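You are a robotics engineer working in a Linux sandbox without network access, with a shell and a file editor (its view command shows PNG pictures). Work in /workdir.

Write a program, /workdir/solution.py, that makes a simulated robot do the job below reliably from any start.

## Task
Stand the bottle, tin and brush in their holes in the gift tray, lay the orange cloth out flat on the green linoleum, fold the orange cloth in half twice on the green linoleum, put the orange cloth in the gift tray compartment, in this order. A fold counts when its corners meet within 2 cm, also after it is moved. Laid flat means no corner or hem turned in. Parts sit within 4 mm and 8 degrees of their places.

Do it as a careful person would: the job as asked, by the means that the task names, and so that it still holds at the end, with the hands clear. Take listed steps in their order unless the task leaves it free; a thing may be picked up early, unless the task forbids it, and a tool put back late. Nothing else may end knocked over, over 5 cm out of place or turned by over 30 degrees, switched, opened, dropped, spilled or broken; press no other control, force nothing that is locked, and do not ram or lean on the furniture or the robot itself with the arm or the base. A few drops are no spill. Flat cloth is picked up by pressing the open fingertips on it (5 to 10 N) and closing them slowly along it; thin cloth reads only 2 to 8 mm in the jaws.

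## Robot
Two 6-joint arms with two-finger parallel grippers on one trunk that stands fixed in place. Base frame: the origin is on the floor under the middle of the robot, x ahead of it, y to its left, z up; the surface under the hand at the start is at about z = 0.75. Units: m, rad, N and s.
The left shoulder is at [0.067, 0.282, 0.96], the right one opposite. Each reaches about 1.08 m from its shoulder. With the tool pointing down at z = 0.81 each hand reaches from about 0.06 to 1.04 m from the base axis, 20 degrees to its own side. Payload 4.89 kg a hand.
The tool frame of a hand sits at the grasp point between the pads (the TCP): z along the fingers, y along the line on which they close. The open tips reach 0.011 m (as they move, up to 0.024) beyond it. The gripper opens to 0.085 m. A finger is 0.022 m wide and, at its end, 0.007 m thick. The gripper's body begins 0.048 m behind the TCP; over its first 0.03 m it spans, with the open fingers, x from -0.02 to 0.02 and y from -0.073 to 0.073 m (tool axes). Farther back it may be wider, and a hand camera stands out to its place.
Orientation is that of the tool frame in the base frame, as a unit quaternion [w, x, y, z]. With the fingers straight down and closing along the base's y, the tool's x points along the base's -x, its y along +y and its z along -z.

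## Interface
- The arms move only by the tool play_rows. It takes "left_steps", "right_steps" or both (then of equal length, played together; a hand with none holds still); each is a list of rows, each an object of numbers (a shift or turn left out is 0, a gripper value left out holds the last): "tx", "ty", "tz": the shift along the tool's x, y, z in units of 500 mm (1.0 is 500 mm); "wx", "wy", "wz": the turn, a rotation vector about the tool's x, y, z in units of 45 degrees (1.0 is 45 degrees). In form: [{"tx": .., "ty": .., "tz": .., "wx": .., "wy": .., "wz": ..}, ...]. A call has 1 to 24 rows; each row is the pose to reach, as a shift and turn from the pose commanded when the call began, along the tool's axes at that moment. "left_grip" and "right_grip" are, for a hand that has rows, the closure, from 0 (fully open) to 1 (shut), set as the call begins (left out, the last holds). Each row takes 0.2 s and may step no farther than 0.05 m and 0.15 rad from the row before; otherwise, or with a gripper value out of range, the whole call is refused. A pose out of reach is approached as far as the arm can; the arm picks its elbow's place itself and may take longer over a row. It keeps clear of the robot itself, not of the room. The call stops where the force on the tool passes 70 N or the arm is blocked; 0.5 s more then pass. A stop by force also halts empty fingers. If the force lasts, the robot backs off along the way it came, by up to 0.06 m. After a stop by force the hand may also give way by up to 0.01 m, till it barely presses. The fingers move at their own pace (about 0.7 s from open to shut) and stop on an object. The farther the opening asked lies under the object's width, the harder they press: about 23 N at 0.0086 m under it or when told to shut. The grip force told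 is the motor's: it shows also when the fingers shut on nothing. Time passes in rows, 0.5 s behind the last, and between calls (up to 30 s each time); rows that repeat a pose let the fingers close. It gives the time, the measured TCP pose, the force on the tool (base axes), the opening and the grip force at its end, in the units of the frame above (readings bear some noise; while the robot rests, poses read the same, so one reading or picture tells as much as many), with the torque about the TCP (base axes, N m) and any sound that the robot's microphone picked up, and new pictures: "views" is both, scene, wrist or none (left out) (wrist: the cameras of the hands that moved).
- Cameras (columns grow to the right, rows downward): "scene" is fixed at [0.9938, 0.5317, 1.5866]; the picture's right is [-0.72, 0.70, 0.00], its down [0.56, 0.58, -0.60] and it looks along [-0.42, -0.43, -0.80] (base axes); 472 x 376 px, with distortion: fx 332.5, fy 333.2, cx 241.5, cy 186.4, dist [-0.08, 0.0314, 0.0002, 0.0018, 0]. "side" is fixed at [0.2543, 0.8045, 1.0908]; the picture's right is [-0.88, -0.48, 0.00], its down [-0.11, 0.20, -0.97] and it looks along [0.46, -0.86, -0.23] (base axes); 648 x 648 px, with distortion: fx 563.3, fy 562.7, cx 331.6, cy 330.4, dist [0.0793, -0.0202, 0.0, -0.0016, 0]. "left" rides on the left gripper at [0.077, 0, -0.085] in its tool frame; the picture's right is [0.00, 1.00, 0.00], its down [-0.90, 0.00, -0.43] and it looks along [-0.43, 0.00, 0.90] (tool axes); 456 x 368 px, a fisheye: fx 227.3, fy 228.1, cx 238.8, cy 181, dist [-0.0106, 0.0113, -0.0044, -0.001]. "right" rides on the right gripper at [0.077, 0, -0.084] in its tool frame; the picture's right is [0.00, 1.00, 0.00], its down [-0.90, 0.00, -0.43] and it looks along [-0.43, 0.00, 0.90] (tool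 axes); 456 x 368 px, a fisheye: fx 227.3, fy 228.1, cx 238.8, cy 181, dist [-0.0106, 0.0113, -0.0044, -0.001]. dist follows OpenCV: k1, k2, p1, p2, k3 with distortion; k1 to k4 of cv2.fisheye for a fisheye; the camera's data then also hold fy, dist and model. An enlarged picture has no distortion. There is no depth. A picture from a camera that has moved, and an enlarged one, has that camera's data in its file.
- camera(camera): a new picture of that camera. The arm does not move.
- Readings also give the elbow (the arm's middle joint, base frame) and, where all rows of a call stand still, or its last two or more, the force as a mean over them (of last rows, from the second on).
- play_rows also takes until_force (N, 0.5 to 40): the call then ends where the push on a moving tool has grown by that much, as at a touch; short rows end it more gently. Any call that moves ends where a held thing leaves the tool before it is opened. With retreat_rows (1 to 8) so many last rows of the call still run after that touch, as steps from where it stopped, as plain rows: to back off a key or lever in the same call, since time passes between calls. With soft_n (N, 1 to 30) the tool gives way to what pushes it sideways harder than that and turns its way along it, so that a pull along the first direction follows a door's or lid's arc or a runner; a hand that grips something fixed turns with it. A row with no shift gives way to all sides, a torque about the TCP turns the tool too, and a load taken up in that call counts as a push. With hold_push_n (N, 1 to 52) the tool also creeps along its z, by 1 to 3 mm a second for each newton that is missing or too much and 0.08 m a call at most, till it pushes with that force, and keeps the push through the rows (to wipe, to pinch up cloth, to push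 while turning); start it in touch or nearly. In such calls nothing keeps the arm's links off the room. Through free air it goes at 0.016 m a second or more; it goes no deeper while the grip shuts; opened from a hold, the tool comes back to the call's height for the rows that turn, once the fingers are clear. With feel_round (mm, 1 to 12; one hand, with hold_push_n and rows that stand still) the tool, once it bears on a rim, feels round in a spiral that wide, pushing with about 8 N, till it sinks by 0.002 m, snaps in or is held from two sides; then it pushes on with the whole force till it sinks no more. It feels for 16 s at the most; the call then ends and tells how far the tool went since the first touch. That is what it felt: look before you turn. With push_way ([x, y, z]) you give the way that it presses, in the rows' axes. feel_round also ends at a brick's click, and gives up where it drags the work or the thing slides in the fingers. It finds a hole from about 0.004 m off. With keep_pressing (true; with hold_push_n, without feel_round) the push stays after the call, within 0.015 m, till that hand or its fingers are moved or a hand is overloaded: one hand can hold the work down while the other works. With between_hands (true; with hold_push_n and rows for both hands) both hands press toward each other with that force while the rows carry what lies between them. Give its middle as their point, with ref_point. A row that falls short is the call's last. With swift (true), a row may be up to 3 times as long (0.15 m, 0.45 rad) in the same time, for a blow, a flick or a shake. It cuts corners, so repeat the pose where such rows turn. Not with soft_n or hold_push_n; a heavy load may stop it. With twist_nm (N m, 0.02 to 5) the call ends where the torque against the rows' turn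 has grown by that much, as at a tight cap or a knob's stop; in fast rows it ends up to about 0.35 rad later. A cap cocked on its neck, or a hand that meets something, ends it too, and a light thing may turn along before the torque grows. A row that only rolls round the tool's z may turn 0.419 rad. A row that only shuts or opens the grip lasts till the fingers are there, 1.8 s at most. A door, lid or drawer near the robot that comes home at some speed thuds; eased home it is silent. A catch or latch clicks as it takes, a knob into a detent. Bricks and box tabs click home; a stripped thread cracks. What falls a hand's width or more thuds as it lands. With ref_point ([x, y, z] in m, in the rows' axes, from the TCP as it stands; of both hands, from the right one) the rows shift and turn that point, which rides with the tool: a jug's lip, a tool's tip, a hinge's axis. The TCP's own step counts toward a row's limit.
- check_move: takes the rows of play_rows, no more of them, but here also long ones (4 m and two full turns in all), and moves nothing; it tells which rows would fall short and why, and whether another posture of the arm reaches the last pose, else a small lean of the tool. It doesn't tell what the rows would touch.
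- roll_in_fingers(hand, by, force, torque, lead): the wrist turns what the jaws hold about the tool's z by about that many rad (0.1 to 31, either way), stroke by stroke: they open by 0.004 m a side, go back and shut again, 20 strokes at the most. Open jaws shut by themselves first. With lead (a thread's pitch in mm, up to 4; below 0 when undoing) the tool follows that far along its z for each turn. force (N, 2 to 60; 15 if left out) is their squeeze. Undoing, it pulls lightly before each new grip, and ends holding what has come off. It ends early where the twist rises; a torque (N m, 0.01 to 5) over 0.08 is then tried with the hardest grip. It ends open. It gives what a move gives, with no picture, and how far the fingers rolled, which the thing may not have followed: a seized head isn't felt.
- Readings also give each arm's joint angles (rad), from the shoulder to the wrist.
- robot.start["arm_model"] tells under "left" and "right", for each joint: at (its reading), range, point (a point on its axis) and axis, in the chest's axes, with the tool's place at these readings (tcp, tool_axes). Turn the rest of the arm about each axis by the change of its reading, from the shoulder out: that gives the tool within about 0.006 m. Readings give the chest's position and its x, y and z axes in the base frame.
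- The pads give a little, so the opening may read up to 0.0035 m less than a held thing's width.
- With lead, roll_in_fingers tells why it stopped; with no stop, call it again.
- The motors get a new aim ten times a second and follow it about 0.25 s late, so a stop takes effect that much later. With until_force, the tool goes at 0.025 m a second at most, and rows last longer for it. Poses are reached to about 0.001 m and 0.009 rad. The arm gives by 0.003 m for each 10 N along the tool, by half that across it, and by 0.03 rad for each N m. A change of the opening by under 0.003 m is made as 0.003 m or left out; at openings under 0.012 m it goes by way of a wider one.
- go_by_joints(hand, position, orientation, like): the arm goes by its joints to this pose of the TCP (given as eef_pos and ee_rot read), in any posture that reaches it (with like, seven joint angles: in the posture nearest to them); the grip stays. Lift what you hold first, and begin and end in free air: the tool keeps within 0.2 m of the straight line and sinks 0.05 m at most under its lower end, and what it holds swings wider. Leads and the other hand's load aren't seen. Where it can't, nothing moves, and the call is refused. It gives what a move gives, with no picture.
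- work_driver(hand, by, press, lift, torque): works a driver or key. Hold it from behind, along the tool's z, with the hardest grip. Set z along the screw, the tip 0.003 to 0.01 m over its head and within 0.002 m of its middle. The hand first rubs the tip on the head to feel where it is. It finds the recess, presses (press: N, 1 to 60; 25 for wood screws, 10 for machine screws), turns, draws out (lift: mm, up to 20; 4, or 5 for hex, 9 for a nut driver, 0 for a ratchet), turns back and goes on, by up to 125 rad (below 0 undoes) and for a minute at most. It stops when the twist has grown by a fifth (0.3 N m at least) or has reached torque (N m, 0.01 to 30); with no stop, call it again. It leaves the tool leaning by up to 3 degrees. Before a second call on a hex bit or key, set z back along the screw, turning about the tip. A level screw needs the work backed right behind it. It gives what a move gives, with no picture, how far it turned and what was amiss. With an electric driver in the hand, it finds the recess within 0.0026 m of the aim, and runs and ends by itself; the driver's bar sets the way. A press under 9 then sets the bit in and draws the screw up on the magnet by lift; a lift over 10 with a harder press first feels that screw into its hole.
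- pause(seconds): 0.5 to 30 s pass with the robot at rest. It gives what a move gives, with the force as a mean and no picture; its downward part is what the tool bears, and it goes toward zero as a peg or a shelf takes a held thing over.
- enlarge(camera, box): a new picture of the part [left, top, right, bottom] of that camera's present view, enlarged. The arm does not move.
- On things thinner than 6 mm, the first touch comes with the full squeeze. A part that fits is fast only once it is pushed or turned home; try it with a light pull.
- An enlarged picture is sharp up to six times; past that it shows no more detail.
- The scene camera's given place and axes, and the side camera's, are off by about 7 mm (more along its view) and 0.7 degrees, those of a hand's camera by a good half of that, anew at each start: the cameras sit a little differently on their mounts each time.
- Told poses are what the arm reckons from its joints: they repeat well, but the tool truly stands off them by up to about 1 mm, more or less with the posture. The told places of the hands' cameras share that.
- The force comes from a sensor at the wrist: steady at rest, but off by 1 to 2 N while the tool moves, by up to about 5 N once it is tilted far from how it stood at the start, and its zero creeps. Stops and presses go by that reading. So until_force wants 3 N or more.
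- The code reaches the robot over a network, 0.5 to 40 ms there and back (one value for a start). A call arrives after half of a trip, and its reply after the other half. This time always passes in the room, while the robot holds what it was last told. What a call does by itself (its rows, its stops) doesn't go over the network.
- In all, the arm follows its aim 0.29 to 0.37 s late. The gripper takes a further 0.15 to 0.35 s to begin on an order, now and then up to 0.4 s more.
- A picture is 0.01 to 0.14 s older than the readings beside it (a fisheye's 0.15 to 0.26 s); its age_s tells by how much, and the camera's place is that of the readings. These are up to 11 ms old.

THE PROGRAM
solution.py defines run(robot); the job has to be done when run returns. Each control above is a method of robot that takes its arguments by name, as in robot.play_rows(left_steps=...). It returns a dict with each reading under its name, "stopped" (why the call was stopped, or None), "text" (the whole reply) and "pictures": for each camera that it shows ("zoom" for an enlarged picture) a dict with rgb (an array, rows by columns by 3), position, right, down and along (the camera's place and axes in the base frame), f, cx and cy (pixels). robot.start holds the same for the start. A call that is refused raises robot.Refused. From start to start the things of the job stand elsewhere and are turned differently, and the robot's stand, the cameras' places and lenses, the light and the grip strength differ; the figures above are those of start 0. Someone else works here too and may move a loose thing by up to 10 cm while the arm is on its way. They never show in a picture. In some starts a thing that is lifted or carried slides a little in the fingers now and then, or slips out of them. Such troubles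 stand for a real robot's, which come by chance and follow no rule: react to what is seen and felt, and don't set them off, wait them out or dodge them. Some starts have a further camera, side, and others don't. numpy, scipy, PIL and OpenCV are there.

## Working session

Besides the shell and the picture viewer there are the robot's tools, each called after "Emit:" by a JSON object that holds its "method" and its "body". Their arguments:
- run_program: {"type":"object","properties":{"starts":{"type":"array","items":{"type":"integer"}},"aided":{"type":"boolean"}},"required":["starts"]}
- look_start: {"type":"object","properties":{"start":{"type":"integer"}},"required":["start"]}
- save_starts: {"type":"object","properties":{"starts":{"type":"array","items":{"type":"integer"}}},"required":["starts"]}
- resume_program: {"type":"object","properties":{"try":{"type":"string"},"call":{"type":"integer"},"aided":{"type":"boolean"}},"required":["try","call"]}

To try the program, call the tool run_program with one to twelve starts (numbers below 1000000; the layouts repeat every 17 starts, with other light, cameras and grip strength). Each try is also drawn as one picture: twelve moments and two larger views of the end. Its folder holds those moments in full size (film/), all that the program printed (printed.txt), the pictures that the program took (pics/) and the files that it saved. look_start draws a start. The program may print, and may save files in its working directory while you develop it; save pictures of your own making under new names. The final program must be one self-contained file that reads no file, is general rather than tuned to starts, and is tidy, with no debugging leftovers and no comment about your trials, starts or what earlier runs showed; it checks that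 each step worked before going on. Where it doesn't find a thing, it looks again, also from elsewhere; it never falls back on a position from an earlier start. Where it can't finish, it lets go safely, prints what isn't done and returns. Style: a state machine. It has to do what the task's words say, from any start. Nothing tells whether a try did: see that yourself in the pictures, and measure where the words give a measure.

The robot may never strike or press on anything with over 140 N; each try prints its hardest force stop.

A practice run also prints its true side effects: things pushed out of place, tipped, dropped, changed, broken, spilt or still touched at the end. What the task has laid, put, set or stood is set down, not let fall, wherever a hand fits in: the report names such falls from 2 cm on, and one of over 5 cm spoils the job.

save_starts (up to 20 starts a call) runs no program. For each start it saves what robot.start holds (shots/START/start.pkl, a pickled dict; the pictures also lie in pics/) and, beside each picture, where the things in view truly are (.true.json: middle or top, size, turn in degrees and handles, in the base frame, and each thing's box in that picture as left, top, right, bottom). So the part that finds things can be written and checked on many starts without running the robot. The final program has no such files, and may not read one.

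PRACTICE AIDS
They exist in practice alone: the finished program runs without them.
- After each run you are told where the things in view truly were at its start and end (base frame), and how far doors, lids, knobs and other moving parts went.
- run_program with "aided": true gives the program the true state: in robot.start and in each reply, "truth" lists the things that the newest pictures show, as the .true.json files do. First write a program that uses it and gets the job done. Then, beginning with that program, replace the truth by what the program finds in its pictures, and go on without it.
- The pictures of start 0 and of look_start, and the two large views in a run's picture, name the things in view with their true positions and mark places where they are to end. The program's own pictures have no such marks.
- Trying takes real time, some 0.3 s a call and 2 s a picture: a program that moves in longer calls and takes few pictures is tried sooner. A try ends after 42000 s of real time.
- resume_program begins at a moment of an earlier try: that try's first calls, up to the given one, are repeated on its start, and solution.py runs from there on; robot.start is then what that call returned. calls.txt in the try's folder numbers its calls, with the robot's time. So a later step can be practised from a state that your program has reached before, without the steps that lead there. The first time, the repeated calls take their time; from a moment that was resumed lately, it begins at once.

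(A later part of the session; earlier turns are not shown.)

```bash
cd /workdir; cat dev/calib.py dev/things.py
```

```text
# ---------------------------------------------------------------- hand cameras

AXES = ("right", "down", "along")


def remounted(pic, fix):
    """The picture with its camera shifted by fix[:3] and turned by fix[3:], both in the axes of its tool."""
    turn = pic["tool"] @ spin(fix[3:]) @ pic["tool"].T
    return dict(pic, position=pic["position"] + pic["tool"] @ fix[:3], **{a: turn @ pic[a] for a in AXES})


def crest(before, top, after):
    """Where a parabola through three values has its top, counted from the middle one."""
    return 0.5 * (before - after) / (before - 2 * top + after - 1e-9)


def table_matches(one, other, centre, half):
    """Pairs of places at which two pictures show the same mark on the table."""
    plans = [Plan(pic, centre, half, TABLE) for pic in (one, other)]
    greys = [cv2.cvtColor(plan.rgb, cv2.COLOR_RGB2GRAY).astype(np.float32) for plan in plans]
    greys = [cv2.GaussianBlur(g, (0, 0), 0.8) - cv2.GaussianBlur(g, (0, 0), 5) for g in greys]
    size, roam = 12, 20
    usable = (tints(plans[0].rgb)[..., 0] < 0.4) & (plans[0].rgb.max(-1) > 60) & plans[0].seen & plans[1].seen
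    usable = ndimage.minimum_filter(usable, 2 * size + 5)
    usable[:size + roam] = usable[-size - roam:] = usable[:, :size + roam] = usable[:, -size - roam:] = False
    marks = cv2.goodFeaturesToTrack(greys[0], 150, 0.005, 10, mask=usable.astype(np.uint8), blockSize=15)
    pairs = []
    for col, row in ([] if marks is None else marks[:, 0].astype(int)):
        patch, field = [g[row - r:row + r + 1, col - r:col + r + 1] for g, r in zip(greys, (size, size + roam))]
        score = cv2.matchTemplate(field, patch, cv2.TM_CCOEFF_NORMED)
        i, j = np.unravel_index(np.argmax(score), score.shape)
        if score[i, j] > 0.8 and 0 < min(i, j) and max(i, j) < 2 * roam:
            shift = np.array([j + crest(*score[i, j - 1:j + 2]), i + crest(*score[i - 1:i + 2, j])]) - roam
            pairs.append([at(plans[0].place(np.array([col, row]) + d), TABLE) for d in (0, shift)])
    return np.array(pairs).reshape(-1, 2, 3)


def mount_error(pics, centre, half):
    """How a hand's camera is off its told place, from pictures of one piece of table at several turns."""
    links = [(a, b, table_matches(a, b, centre, half)) for i, a in enumerate(pics) for b in pics[:i]]
    spread = np.array([0.003] * 3 + [0.006] * 3)

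    def landed(pic, points, fix):
        eye = pic["position"] + pic["tool"] @ fix[:3]
        rays = (points - pic["position"]) @ pic["tool"] @ spin(fix[3:]).T @ pic["tool"].T
        return (eye + rays * (TABLE - eye[2]) / rays[:, 2:])[:, :2]

    def gaps(fix):
        return np.vstack([landed(a, pairs[:, 0], fix) - landed(b, pairs[:, 1], fix) for a, b, pairs in links])

    best = np.zeros(6)
    if len(gaps(best)) < 30:
        return best, 0
    for scale in np.repeat([0.01, 0.004, 0.002, 0.001], 4):
        weight = 1 / (1 + np.sum(gaps(best) ** 2, 1, keepdims=True) / scale ** 2)
        best = least_squares(lambda fix: np.r_[(gaps(fix) * weight).ravel() / 0.001, fix / spread],
                             best, x_scale=spread, max_nfev=3).x
    return best, int(np.sum(np.linalg.norm(gaps(best), axis=1) < 0.001))


# ---------------------------------------------------------------- things

LINO = 0.19
TRAY_TOP = TABLE + 0.03
TRAY_HALF = (0.1027, 0.1358)
COMPARTMENT = ((0.0, 0.0332), (0.0962, 0.096))
HOLES = {"bottle": ((-0.0695, -0.1004), 0.0179), "tin": ((-0.0077, -0.1), 0.0257),
         "brush": ((0.0648, -0.1), (0.0273, 0.013))}

# Redness, yellowness and brightness over those of the linoleum, and how far each may stray.
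COLOURS = {
    "lino": ((0.0, 0.0, -0.05), (0.11, 0.09, 0.5)),
    "oak": ((0.47, 0.19, 0.33), (0.09, 0.09, 0.3)),
    "cap": ((0.32, -0.09, -0.6), (0.1, 0.085, 0.42)),
    "glass": ((0.80, 0.52, -0.55), (0.18, 0.28, 0.45)),
    "lid": ((0.42, 0.56, 0.45), (0.16, 0.24, 0.35)),
    "handle": ((0.66, 0.20, 0.25), (0.11, 0.14, 0.32)),
    "seat": ((0.38, 0.10, 0.24), (0.06, 0.08, 0.2)),
    "walnut": ((0.68, 0.24, -0.2), (0.16, 0.18, 0.45)),
    "scrap": ((1.1, -0.03, 0.0), (0.35, 0.14, 0.5)),
}


def outside(points, size, middle=(0, 0)):
    """How far points lie outside a circle (size: its radius) or a rectangle (size: half of its sides)."""
    d = np.asarray(points) - middle
    if np.isscalar(size):
        return np.linalg.norm(d, axis=-1) - size
    d = np.abs(d) - size
    return np.linalg.norm(np.maximum(d, 0), axis=-1) + np.minimum(d.max(-1), 0)


def rim(size, middle=(0, 0), spacing=0.002):
    """Points on such a circle or rectangle, and the ways that lead out of it there."""
    if np.isscalar(size):
        normals = way(np.linspace(0, 2 * np.pi, int(2 * np.pi * size / spacing), endpoint=False)).T
        return middle + size * normals, normals
    points, normals = [], []
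    for n in np.array([[1, 0], [0, 1], [-1, 0], [0, -1]]):
        length = abs(across(n) @ size)
        for t in np.linspace(-0.85, 0.85, int(1.7 * length / spacing)):
            points.append(middle + n * size + across(n) * length * t)
            normals.append(n)
    return np.array(points), np.array(normals, float)


class Pose:
    """Where a thing stands, how it is turned, and the level of its foot."""

    def __init__(self, xy, yaw=0.0, base=TABLE):
        self.xy, self.yaw, self.base = np.array(xy[:2], float), float(yaw), base
        self.axes = np.array([way(yaw), across(way(yaw))])

    def world(self, points):
        return self.xy + np.asarray(points) @ self.axes

    def local(self, points):
        return (np.asarray(points)[..., :2] - self.xy) @ self.axes.T


# What a thing shows from above: (height, colour, size, middle, band of distances from its rim, weight).
LOOKS = {
    "lino": [(0, "lino", (LINO, LINO), (0, 0), (-0.03, 0), 1), (0, "lino", (LINO, LINO), (0, 0), (0, 0.02), -1)],
    "tray": [(0.03, "oak", TRAY_HALF, (0, 0), (-1, 0), 1), (0.03, "oak", TRAY_HALF, (0, 0), (0.003, 0.03), -0.7)],
    "bottle": [(0.089, "cap", 0.0105, (0, 0), (-1, -0.002), 0.65), (0.089, "cap", 0.0105, (0, 0), (0.003, 0.008), -0.5),
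               (0.06, "glass", 0.0175, (0, 0), (-0.006, 0), 0.6)],
    "tin": [(0.03, "lid", 0.02, (0, 0), (-1, -0.001), 1), (0.03, "lid", 0.02, (0, 0), (0.002, 0.012), -0.8)],
    "brush": [(0.038, "handle", (0.03, 0.014), (0, 0), (-1, -0.001), 1),
              (0.038, "handle", (0.03, 0.014), (0, 0), (0.003, 0.012), -0.9)],
    "scrap": [(0.025, "scrap", (0.0425, 0.0825), (0, 0), (-1, 0), 1),
              (0.025, "scrap", (0.0425, 0.0825), (0, 0), (0.003, 0.02), -0.7)],
    "chair": [(0.091, "seat", (0.078, 0.05), (0, -0.02), (-1, 0), 0.6),
              (0.091, "seat", (0.078, 0.07), (0, 0), (0.005, 0.02), -0.3),
              (0.222, "walnut", (0.078, 0.01), (0, 0.05), (-1, 0), 0.6),
              (0.222, "walnut", (0.078, 0.01), (0, 0.05), (0.015, 0.03), -0.3)],
}
TURNS = {"lino": [0], "bottle": [0], "tin": [0], "tray": range(0, 180, 4), "brush": range(0, 180, 10),
         "scrap": range(0, 180, 10), "chair": range(0, 360, 10)}


def likeness(pic, colour):
    middle, stray = COLOURS[colour]
    d = (tints(pic["rgb"], 0.6) - pic["lino"] - middle) / stray
    return (1 / (1 + np.sum(d ** 4, -1))).astype(np.float32)


def locate(name, pics, centre, half, base=TABLE, cell=0.002):
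    """The pose within half of centre at which the pictures best show this thing, and how well (up to about 1)."""
    reach = int(max(norm(size) + norm(middle) + band[1] for _, _, size, middle, band, _ in LOOKS[name]) / cell) + 1
    span = np.asarray(half) + reach * cell
    maps = {}
    for height, colour in {look[:2] for look in LOOKS[name]}:
        plans = [Plan(pic, centre, span, base + height, cell) for pic in pics]
        total = sum(plan.redraw(likeness(pic, colour)) * plan.seen for plan, pic in zip(plans, pics))
        maps[height, colour] = ((total + 0.025) / (sum(plan.seen for plan in plans) + 0.1)).astype(np.float32)
    grid = np.moveaxis(np.mgrid[-reach:reach + 1, -reach:reach + 1], 0, -1) * cell
    best = (-1.0, None)
    for yaw in np.radians(TURNS[name]):
        points, score = Pose((0, 0), yaw).local(grid), 0
        for height, colour, size, middle, band, weight in LOOKS[name]:
            d = outside(points, size, middle)
            kernel = ((band[0] <= d) & (d <= band[1])).astype(np.float32)
            score = score + weight * cv2.matchTemplate(maps[height, colour], kernel / kernel.sum(), cv2.TM_CCORR)
        row, col = np.unravel_index(np.argmax(score), score.shape)
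        if score[row, col] > best[0]:
            best = (float(score[row, col]), Pose(plans[0].place([col + reach, row + reach]), yaw, base))
    return best[1], best[0]


def tray_edges():
    rims = [rim(size, middle) for middle, size in HOLES.values()]
    rims.append(rim(COMPARTMENT[1], COMPARTMENT[0], 0.008))
    points, normals = rim(TRAY_HALF, spacing=0.008)
    return np.vstack([p for p, _ in rims] + [points]), np.vstack([-n for _, n in rims] + [normals])


# Edges on a thing's top: height, points, the ways in which the picture falls off there, and the tints that fall.
EDGES = {
    "lino": (0, *rim((LINO, LINO), spacing=0.006), (-1, 0, 0)),
    "tray": (0.03, *tray_edges(), (0, 0, 1)),
    "bottle": (0.089, *rim(0.0105, spacing=0.001), (-1, -0.7, 0)),
    "tin": (0.03, *rim(0.02), (0, 1, 0)),
    "brush": (0.035, *rim((0.03, 0.014), spacing=0.0015), (1.5, 0.5, 0)),
}


def fit_edges(name, pic, pose, searches=(0.006, 0.003, 0.0015)):
    """Draws a pose onto the thing's edges in a picture; also gives the share of the edges in view that agree."""
    height, points, normals, mix = EDGES[name]
    image = tints(pic["rgb"], 0.7) @ np.array(mix, np.float32)
    free, eye = pic["free"].astype(np.float32), pic["position"]
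    level, turns, rises = pose.base + height, len(TURNS[name]) > 1, name == "tray"
    for search in np.repeat(searches, 2):
        steps = np.arange(-search - 0.001, search + 0.0011, 0.00025)
        out, edge = normals @ pose.axes, pose.world(points)
        xy = edge[:, None] + out[:, None] * steps[:, None]
        uv = project(pic, np.dstack([xy, np.full(xy.shape[:2], level)])).astype(np.float32)
        profile, seen = [cv2.remap(im, uv[..., 0], uv[..., 1], cv2.INTER_LINEAR) for im in (image, free)]
        fall = (profile[:, :-8] - profile[:, 8:] + profile[:, 2:-6] - profile[:, 6:-2]) / 1.5
        seen = seen.min(1) > 0.99
        gap, strong = steps[np.argmax(fall, 1) + 4], seen & (fall.max(1) > 0.05)
        if strong.sum() < 15:
            return pose, 0.0
        arm = edge - pose.xy
        slope = np.c_[out, turns * (arm[:, 0] * out[:, 1] - arm[:, 1] * out[:, 0]),
                      (rises and search < 0.01) * np.sum((edge - eye[:2]) * out, 1) / (eye[2] - level)]
        move = np.zeros(4)
        for scale in (search, search / 2, search / 4, search / 4):
            weight = strong / (1 + ((gap - slope @ move) / scale) ** 2)
            move = np.linalg.lstsq(np.vstack([slope * weight[:, None], np.diag([0.1, 0.1, 0.001, 0.3])]),
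                                   np.r_[gap * weight, 0, 0, 0, 0.3 * (pose.base + height - level)], rcond=None)[0]
        pose, level = Pose(pose.xy + move[:2], pose.yaw + move[2], pose.base), level + move[3]
    fit_edges.level = level
    return pose, float(np.sum(strong & (np.abs(gap - slope @ move) < 0.001)) / max(seen.sum(), 0.5 * len(seen)))


def lino_tint(pic, centre, half):
    """The tints of the largest evenly green patch on the table."""
    plan = Plan(pic, centre, half, TABLE, 0.004)
    tint = plan.redraw(tints(pic["rgb"]))
    green = np.clip(0.1 - tint[..., 0], 0, 0.4) * (tint[..., 1] > -0.05) * plan.seen
    row, col = np.unravel_index(np.argmax(cv2.blur(green.astype(np.float32), (25, 25))), green.shape)
    patch = tint[max(row - 12, 0):row + 13, max(col - 12, 0):col + 13].reshape(-1, 3)
    return np.median(patch, 0)


# The room that a thing takes up: (size, middle, height).
SOLIDS = {
    "bottle": [(0.0175, (0, 0), 0.072), (0.011, (0, 0), 0.089)],
    "tin": [(0.025, (0, 0), 0.03)],
    "brush": [((0.03, 0.014), (0, 0), 0.04)],
    "tray": [(TRAY_HALF, (0, 0), 0.03)],
    "scrap": [((0.0475, 0.0875), (0, 0), 0.03)],
    "chair": [((0.08, 0.072), (0, 0), 0.095), ((0.08, 0.014), (0, 0.05), 0.255)],
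}


def clearance(balls, things):
    """The least gap between balls (x, y, z, radius) and things (name -> pose)."""
    least = 1.0
    for name, pose in things.items():
        for size, middle, height in SOLIDS[name]:
            beside, over = outside(pose.local(balls), size, middle), balls[:, 2] - pose.base - height
            gap = np.where((beside > 0) & (over > 0), np.hypot(beside, over), np.maximum(beside, over))
            least = min(least, float(np.min(gap - balls[:, 3])))
    return least


def skin(name, pose):
    """A thing's foot and top as balls."""
    return np.vstack([np.c_[pose.world(points), np.full(len(points), pose.base + z), np.zeros(len(points))]
                      for size, middle, height in SOLIDS[name] for z in (0, height)
                      for points in [rim(size, middle, 0.008)[0]]])


def hidden(pic, things):
    """The picture without the pixels that these things cover."""
    free = pic["free"].astype(np.uint8)
    for name, pose in things.items():
        balls = skin(name, pose)[:, :3]
        balls[:, 2] = np.maximum(balls[:, 2], TRAY_TOP)
        cv2.fillConvexPoly(free, cv2.convexHull(np.clip(project(pic, balls), -2e4, 2e4).astype(np.int32)), 0)
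    return dict(pic, free=free > 0)


class Eyes:
    """Takes pictures, with the hands' cameras put right and the colours measured against the linoleum."""

    def __init__(self, arms):
        self.arms, self.tint = arms, {}
        self.fix = {h: np.zeros(6) for h in HANDS}
        self.mount = {}
        for hand in HANDS:
            pic, rot = arms.robot.start["pictures"][hand], arms.rot(hand)
            self.mount[hand] = dict(pic, position=rot.T @ (pic["position"] - arms.pos(hand)),
                                    **{a: rot.T @ pic[a] for a in AXES})

    def dressed(self, pic, camera):
        pic = dict(pic, lino=self.tint.get(camera), free=np.ones(pic["rgb"].shape[:2], bool))
        if camera in HANDS:
            pic = remounted(dict(pic, tool=self.arms.rot(camera)), self.fix[camera])
            pic["free"] = free_view(pic, self.arms.pos(camera), pic["tool"], self.arms.opening(camera))
        return pic

    def _take(self, name, **args):
        if self.arms.moved:
            time.sleep(0.3)
        return self.arms.call(name, **args)["pictures"]

    def wide(self, camera):
        return self.dressed(self._take("camera", camera=camera)[camera], camera)

    def close(self, hand, centre, half, z=TABLE):
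        """An enlarged picture of a level patch."""
        half = np.broadcast_to(half, 2)
        patch = np.array([at(centre[:2] + half * (i, j), z) for i in (-1, 0, 1) for j in (-1, 0, 1)])
        pixels = project(self.mount[hand], (patch - self.arms.pos(hand)) @ self.arms.rot(hand))
        height, width = self.mount[hand]["rgb"].shape[:2]
        low = np.clip(pixels.min(0), (0.08 * width, 0), (0.7 * width, 0.6 * height))
        high = np.clip(pixels.max(0), low + 60, (0.94 * width, 0.82 * height))
        return self.dressed(self._take("enlarge", camera=hand, box=[int(v) for v in (*low, *high)])["zoom"], hand)
```

```bash
cd /workdir; cat dev/bench.py dev/parts.py
```

```text
# ---------------------------------------------------------------- the work place

class Trouble(Exception):
    """A step did not work out."""


class NotSeen(Trouble):
    """A thing is not in the picture."""


class Bench:
    """What stands where, and how the hands get about without touching it."""

    def __init__(self, robot):
        self.arms = Arms(robot)
        self.eyes = Eyes(self.arms)
        self.lino = None
        self.things = {}

    def on_lino(self, x, y):
        return self.lino + (x, y)

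    def others(self, *names):
        return {name: pose for name, pose in self.things.items() if name not in names}

    def room(self, hand, pos, rot, opening, things):
        """How well a pose keeps clear of things and within reach, in metres up to 0.02."""
        spare = self.arms.spare_reach(hand, pos, rot)
        return min(0.02, 2 * spare, clearance(self.arms.body(hand, pos, rot, opening), things))

    def overhead(self, hand, xy, height, yaw=0.0, opening=FULL_OPENING):
        """A pose with the hand's camera at this height, as nearly over xy as reach and room allow."""
        home = unit(self.arms.links[hand]["base"][:2] - xy)
        options = [(0.1 * short + 0.1 * rise + 0.003 * abs(turn), short, rise, turn) for short in np.arange(0, 0.5, 0.02)
                   for rise in (0, 0.06, 0.15) for turn in (0, 0.5, -0.5, 1, -1) if abs(yaw + turn) < 2]
        for _, short, rise, turn in sorted(options):
            rot = tool(yaw + turn)
            pos = at(xy + home * short, height + rise) - rot @ self.eyes.mount[hand]["position"]
            if self.arms.spare_reach(hand, pos, rot) > 0.01 and self.room(hand, pos, rot, opening, self.things) > 0.015:
                return pos, rot
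        raise Trouble("there is no room to look from")

    def route(self, hand, pos, rot, opening=None, load=None, ignore=()):
        """Stops that take a hand, and the balls that it carries, to a pose: as low as keeps clear of things."""
        start, turned = self.arms.pos(hand), self.arms.rot(hand)
        turn, things = turn_between(turned, rot), self.others(*ignore)
        opening = max(self.arms.opening(hand), opening or 0)

        def gap(p, r):
            balls = self.arms.body(hand, p, r, opening)
            if load is not None:
                balls = np.vstack([balls, np.c_[p + (load[:, :3] - start) @ turned @ r.T, load[:, 3]]])
            return clearance(balls, things)

        need = min(0.018, gap(pos, rot) - 0.002)
        shares = np.linspace(0, 1, int(max(norm(pos - start) / 0.03, norm(turn) / 0.25)) + 2)
        low, high = sorted((start[2], pos[2]))
        for level in [low] + [high + rise for rise in (0, 0.015, 0.03, 0.05, 0.08, 0.12, 0.18, 0.26)]:
            first, last = at(start, max(start[2], level)), at(pos, max(pos[2], level))
            if all(gap(first + (last - first) * t, turned @ spin(turn * t)) > need for t in shares):
                break
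        return [{hand: leg} for leg in ((first, turned), (last, rot), (pos, rot))]

    def travel(self, opening=None, **goals):
        """Takes empty hands to their poses, at the same time."""
        if not goals:
            return
        routes = [self.route(hand, *goal, opening) for hand, goal in goals.items()]
        stops = [{h: leg for stop in legs for h, leg in stop.items()} for legs in zip(*routes)]
        self.move(*stops, step=0.08, opening=opening, swift=True)

    def move(self, *stops, **options):
        """A move that nothing is meant to stop."""
        reply = self.arms.go(*stops, **options)
        if reply.get("stopped"):
            raise Trouble("a move was stopped: " + str(reply["stopped"]))
        for hand in set(HANDS) & set(stops[-1]):
            if norm(self.arms.pos(hand) - stops[-1][hand][0]) > 0.012:
                raise Trouble(f"the {hand} hand fell short of its place")

    def lift_off(self, hands, height):
        """Raises hands that may still brush against something."""
        goals = {h: (self.arms.pos(h) + UP * height, None) for h in hands}
        for _ in range(3):
            if not self.arms.go(goals).get("stopped"):
                break

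    def parked(self, hand):
        return at(self.on_lino(-0.2, 0.42 if hand == "left" else -0.3), 1.05), tool()

    def find_lino(self):
        pics = []
        for camera in ("scene", *HANDS):
            pic = self.eyes.wide(camera)
            pic["lino"] = self.eyes.tint[camera] = lino_tint(pic, (0.75, 0.0), (0.25, 0.45))
            pics += [pic] * bool(pic["lino"][0] < -0.08)
        pose, score = locate("lino", pics, (0.75, 0.0), (0.25, 0.4), cell=0.005) if pics else (None, 0)
        if score < 0.2:
            raise Trouble("the linoleum is not to be seen")
        self.lino = pose.xy

    def survey(self):
        """Looks the table over at three turns of the hands, puts their cameras right and notes what stands where."""
        centres = dict(left=self.on_lino(-0.02, 0.24), right=self.on_lino(-0.04, -0.34))
        wide, close = {h: [] for h in HANDS}, {h: [] for h in HANDS}
        self.eyes.fix = {h: np.zeros(6) for h in HANDS}
        first = -1 if yaw_of(self.arms.rot("right")) < 0 else 1
        for yaw, aside, z in ((1.3 * first, 0.06, 1.09), (0, -0.08, 1.14), (-1.3 * first, 0.0, 1.07)):
            self.travel(FULL_OPENING, left=(at(centres["left"] + (0, aside / 2), z - 0.07), tool(yaw)),
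                        right=(at(centres["right"] + (0, aside), z), tool(yaw)))
            for hand in HANDS:
                wide[hand].append(self.eyes.wide(hand))
                close[hand].append(self.eyes.close(hand, centres[hand], 0.18))
        for hand in HANDS:
            self.eyes.fix[hand], marks = mount_error(close[hand], centres[hand], 0.2)
            if marks < 25:
                raise Trouble(f"the {hand} camera shows too few marks on the table")
            self.eyes.tint[hand] = np.median([lino_tint(pic, self.lino, 0.17) for pic in wide[hand]], 0)
            wide[hand] = [dict(remounted(pic, self.eyes.fix[hand]), lino=self.eyes.tint[hand]) for pic in wide[hand]]
        self.lino = np.median([fit_edges("lino", pic, Pose(self.lino), (0.04, 0.015, 0.004))[0].xy for pic in wide["left"]], 0)
        for name, pics in (("chair", wide["right"]), ("scrap", wide["right"])):
            pose, score = locate(name, pics, self.on_lino(0.05, -0.55), (0.3, 0.3), cell=0.005)
            if score > 0.3:
                self.things[name] = pose
        for name in ("tray", *HOLES):
            self.spot(name, wide["right"], self.on_lino(0.05, -0.3), (0.27, 0.4))

    def spot(self, name, pics, centre, half, base=TABLE):
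        """Notes a thing's pose if the pictures show it."""
        if name == "tray":
            pose, _ = locate(name, pics, centre, half, cell=0.005)
            pose, score = max((fit_edges(name, pic, Pose(pose.xy, pose.yaw + flip), (0.015, 0.007, 0.003))
                               for pic in pics for flip in (0, np.pi)), key=lambda fit: fit[1])
        else:
            pose, score = locate(name, pics, centre, half, base, 0.001 if np.max(half) < 0.05 else 0.002)
        if score > 0.4:
            self.things[name] = pose
        return score > 0.4

    def seek(self, name):
        """Looks for a thing from one place after another, beginning where it was last seen."""
        places = [self.on_lino(x, y) for x, y in ((-0.08, -0.3), (0.1, -0.2), (-0.08, -0.1), (0.08, -0.45), (-0.1, -0.5))]
        if name in self.things:
            places.insert(0, self.things[name].xy - (0.04, 0))
        for xy in places:
            self.travel(FULL_OPENING, right=self.overhead("right", xy, 1.14))
            if self.spot(name, [self.eyes.wide("right")], xy, 0.25):
                return
        self.things.pop(name, None)
        raise Trouble(f"the {name} is not to be seen")


# ---------------------------------------------------------------- the tray and its parts

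# Height, depth of the hole, height of the finger tips in the grasp, and the grasps: (turn against the thing, width).
PARTS = {
    "bottle": dict(height=0.089, depth=0.022, tips=0.030, grasps=[(0, 0.035)]),
    "tin": dict(height=0.03, depth=0.014, tips=0.017, grasps=[(0, 0.05)]),
    "brush": dict(height=0.04, depth=0.018, tips=0.024, grasps=[(0, 0.028), (np.pi / 2, 0.06)]),
}
CLOTH_PLACE = (-0.033, 0.038)


class Tray:
    """Stands the parts in the gift tray and slides it about."""

    def __init__(self, bench):
        self.bench, self.arms, self.eyes, self.things = bench, bench.arms, bench.eyes, bench.things
        self.filled = []
        self.shifted = np.zeros(2)

    def seat(self, name):
        tray = self.things["tray"]
        return Pose(tray.world(HOLES[name][0]), tray.yaw, TRAY_TOP - PARTS[name]["depth"])

    def sight(self, pic):
        """Takes the tray's pose anew from a picture, if it is still about where it was."""
        pose, score = fit_edges("tray", pic, self.things["tray"], (0.008, 0.004, 0.002))
        if score > 0.5:
            self.things["tray"] = pose
            self.things.update({name: self.seat(name) for name in self.filled})
        return score > 0.5

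    def find(self):
        if "tray" not in self.things or not self.sight(self.eyes.wide("right")):
            self.bench.seek("tray")
            self.things.update({name: self.seat(name) for name in self.filled})

    @staticmethod
    def _hold(name, pose, yaw, pitch, width):
        """The tool's pose in a grasp of the part."""
        rot = tool(yaw, pitch)
        pad = at(pose.xy, pose.base + PARTS[name]["tips"] + 0.007 + 0.009 * abs(pitch))
        return pad - rot[:, 2] * (tip_reach(width) - 0.007), rot

    def _best_yaw(self, name, pose, grasp, pitch, spare, things):
        turn, width = grasp
        yaws = np.arange(-1.8, 1.81, 0.3)
        if name == "brush":
            yaws = [y for y in wrap(pose.yaw + turn + np.array([0, np.pi])) if abs(y) < 2.2]

        def worth(yaw):
            pos, rot = self._hold(name, pose, yaw, pitch, width)
            reach = self.arms.spare_reach("right", pos + UP * 0.05, rot)
            return min(self.bench.room("right", pos, rot, width + spare, things), 2 * reach) - 0.001 * abs(yaw)

        return max((worth(yaw), yaw) for yaw in yaws)

    def _plan(self, name):
        """The roomiest way to take a part and set it in: grasp, pitch and the tool's yaw at the part."""
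        plans = []
        for pitch in (0, 0.15, -0.15, 0.3, 0.45):
            for rank, grasp in enumerate(PARTS[name]["grasps"]):
                take = self._best_yaw(name, self.things[name], grasp, pitch, 0.024, self.bench.others(name))
                give = self._best_yaw(name, self.seat(name), grasp, pitch, 0.012, self.bench.others(name, "tray"))
                plans.append((min(take[0], give[0]) - 0.02 * abs(pitch) - 0.004 * rank, grasp, pitch, take[1]))
            if max(plans)[0] > 0.011:
                break
        return max(plans)[1:]

    def _measure(self, name, yaw=0.0):
        """Looks straight down on a part for its exact pose."""
        for _ in range(4):
            guess, top = self.things[name], PARTS[name]["height"]
            self.bench.travel(FULL_OPENING, right=self.bench.overhead("right", guess.xy, TABLE + top + 0.19, yaw))
            pic = self.eyes.close("right", guess.xy, 0.055, guess.base + top)
            if self.bench.spot(name, [pic], guess.xy, 0.025, guess.base):
                self.things[name], score = fit_edges(name, pic, self.things[name], (0.003, 0.0015))
                if score > 0.5:
                    return
            elif not self.bench.spot(name, [self.eyes.wide("right")], guess.xy, 0.15):
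                self.bench.seek(name)
        raise Trouble(f"the {name} does not show clearly")

    def take(self, name):
        """Grasps a part; gives the grasp and the tool's pitch."""
        arms, part = self.arms, PARTS[name]
        if name not in self.things:
            self.bench.seek(name)
        self._measure(name, np.clip(self._plan(name)[2], -1.5, 1.5))
        grasp, pitch, yaw = self._plan(name)
        pose, width = self.things[name], grasp[1]
        pos, rot = self._hold(name, pose, yaw, pitch, width)
        self.bench.travel(min(width + 0.024, FULL_OPENING), right=(pos + UP * (part["height"] - part["tips"] + 0.015), rot))
        still, score = locate(name, [dict(self.eyes.wide("right"))], pose.xy, 0.012, pose.base, 0.001)
        if score < 0.3 or norm(still.xy - pose.xy) > 0.005:
            raise Trouble(f"the {name} has been moved")
        self.bench.move(dict(right=(pos, rot)), step=0.02, until_force=6)
        arms.grip(["right"], width - 0.012)
        if abs(arms.opening("right") - width) > 0.005:
            raise Trouble(f"the {name} is not in the fingers")
        return grasp, pitch

    def set_in(self, name, grasp, pitch):
        """Carries the part to its hole and lowers it in."""
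        arms, depth, width = self.arms, PARTS[name]["depth"], grasp[1]
        load = skin(name, self.things[name])
        load = np.c_[(load[:, :3] - arms.pos("right")) @ arms.rot("right"), load[:, 3]]
        for _ in range(3):
            yaw = self._best_yaw(name, self.seat(name), grasp, pitch, 0.012, self.bench.others(name, "tray"))[1]
            pos, rot = self._hold(name, self.seat(name), yaw, pitch, width)
            carried = np.c_[arms.pos("right") + load[:, :3] @ arms.rot("right").T, load[:, 3]]
            stops = self.bench.route("right", pos + UP * (depth + 0.02), rot, load=carried, ignore=[name])
            self.bench.move(*stops, step=0.04)
            before = self.things["tray"]
            if not self.sight(self.eyes.wide("right")):
                if not self.bench.spot("tray", [self.eyes.wide("right")], before.xy, 0.14):
                    break
                self.things.update({other: self.seat(other) for other in self.filled})
            elif norm(self.things["tray"].xy - before.xy) < 0.01:
                self.sight(self.eyes.close("right", self.seat(name).xy, 0.09, TRAY_TOP))
                yaw += (self.things["tray"].yaw - before.yaw) * (name == "brush")
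                return self._sink(name, *self._hold(name, self.seat(name), yaw, pitch, width), width)
        raise Trouble("the tray does not show clearly")

    def _sink(self, name, pos, rot, width):
        arms, depth = self.arms, PARTS[name]["depth"]
        push = dict(push_way=[float(v) for v in rot.T @ -UP])
        self.bench.move(dict(right=(pos + UP * (depth + 0.012), rot)), step=0.02)
        arms.go(dict(right=(pos - UP * 0.01, rot)), step=0.004, until_force=4)
        if arms.pos("right")[2] > pos[2] + 0.004:
            arms.grip(["right"], None, 3, hold_push_n=9, feel_round=5, **push)
        if arms.pos("right")[2] > pos[2] + depth * 0.6 + 0.002:
            raise Trouble(f"the {name} does not go into its hole")
        arms.grip(["right"], width + 0.012)
        self.things[name] = self.seat(name)
        self.bench.move(dict(right=(arms.pos("right") + UP * (PARTS[name]["height"] - PARTS[name]["tips"] + 0.02), None)), step=0.03)

    def check(self, name):
        """Looks whether the part stands in its hole."""
        self._measure(name, np.clip(yaw_of(self.arms.rot("right")), -1.5, 1.5))
        self.find()
        pose, seat = self.things[name], self.seat(name)
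        if norm(pose.xy - seat.xy) > 0.0035 or name == "brush" and abs(wrap(pose.yaw - seat.yaw, np.pi)) > 0.12:
            raise Trouble(f"the {name} does not stand in its hole")
        self.filled.append(name)

    def _free_shift(self, wanted):
        """The shortest free slide after which the tray stands as wanted; failing that, the one that comes nearest."""
        tray, things = self.things["tray"], self.bench.others("tray", *self.filled)
        rim_balls = skin("tray", tray)[::2]
        need = min(0.015, clearance(rim_balls, things) - 0.002)
        best = (wanted(tray), np.zeros(2))
        for angle in np.radians(range(0, 360, 10)):
            for length in np.arange(0.01, 0.24, 0.01):
                shift = way(angle) * length
                balls = rim_balls + (*shift, 0, 0)
                if clearance(balls, things) < need or balls[:, 0].min() < self.bench.lino[0] - LINO:
                    break
                cost = wanted(Pose(tray.xy + shift, tray.yaw)) + 0.05 * length
                best = min(best, (cost, shift), key=lambda option: option[0])
        return best[1]

    def shift_for_reach(self):
        def short(tray):
            return max(0, 0.012 - min(self.arms.spare_reach("right", at(tray.world(middle), 0.85), tool())
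                                      for middle, _ in HOLES.values()))
        return self._free_shift(short) if short(self.things["tray"]) > 0.008 else np.zeros(2)

    def shift_for_cloth(self):
        place, points = self.bench.on_lino(*CLOTH_PLACE), rim(TRAY_HALF, spacing=0.01)[0] * 1.02
        points = np.vstack([points, lattice([(-h, h) for h in TRAY_HALF], 1)])

        def crowding(tray):
            reach = self.arms.spare_reach("right", at(tray.world(COMPARTMENT[0]), 0.82), tool())
            return max(0, 0.05 - outside(tray.world(points), (CLOTH / 2, CLOTH / 2), place).min()) + max(0, -reach)
        return self._free_shift(crowding) if crowding(self.things["tray"]) > 0.012 else np.zeros(2)

    def slide(self, shift):
        """Takes the tray by a wall of its compartment and slides it over the table."""
        arms, tray = self.arms, self.things["tray"]
        points, normals = rim(np.add(COMPARTMENT[1], 0.003), COMPARTMENT[0], 0.02)
        options = []
        for point, normal in zip(points, normals):
            if normal[1] >= 0 and abs(across(normal) @ (point - COMPARTMENT[0])) < 0.07:
                for pitch in (0, 0.25, -0.25):
                    yaw = wrap(heading(normal @ tray.axes) - np.pi / 2, np.pi)
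                    rot, xy = tool(yaw, pitch), tray.world(point)
                    pos = at(xy, TABLE + 0.014) - rot[:, 2] * tip_reach(0)
                    room = min(self.bench.room("right", pos + UP * 0.04, rot, 0.04, {}),
                               self.bench.room("right", pos, rot, 0.04, self.bench.others("tray")),
                               self.bench.room("right", pos + at(shift, 0), rot, 0.03, self.bench.others("tray", *self.filled)))
                    lever = abs(across(unit(shift)) @ (xy - tray.xy))
                    options.append((room - 0.1 * lever - 0.01 * abs(pitch), len(options), point, yaw, pitch))
        point, yaw, pitch = max(options)[2:]
        rot = tool(yaw, pitch)
        self.bench.travel(0.04, right=(at(tray.world(point), TRAY_TOP + 0.05) - rot[:, 2] * tip_reach(0), rot))
        if not self.sight(self.eyes.wide("right")):
            raise Trouble("the tray has been moved")
        tray = self.things["tray"]
        pos = at(tray.world(point), TABLE + 0.014) - rot[:, 2] * tip_reach(0)
        self.bench.move(dict(right=(pos + UP * 0.025, rot)))
        self.bench.move(dict(right=(pos, rot)), step=0.01, until_force=8)
        arms.grip(["right"], 0)
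        if not 0.002 < arms.opening("right") < 0.011:
            raise Trouble("the tray's wall is not in the fingers")
        start = arms.pos("right")
        arms.go(dict(right=(start + at(shift, 0), None)), step=0.014)
        went = (arms.pos("right") - start)[:2]
        arms.grip(["right"], 0.03)
        self.things["tray"] = Pose(tray.xy + went, tray.yaw)
        self.things.update({name: self.seat(name) for name in self.filled})
        self.bench.move(dict(right=(arms.pos("right") + UP * 0.07, None)))
        self.find()
        self.shifted += self.things["tray"].xy - tray.xy
```

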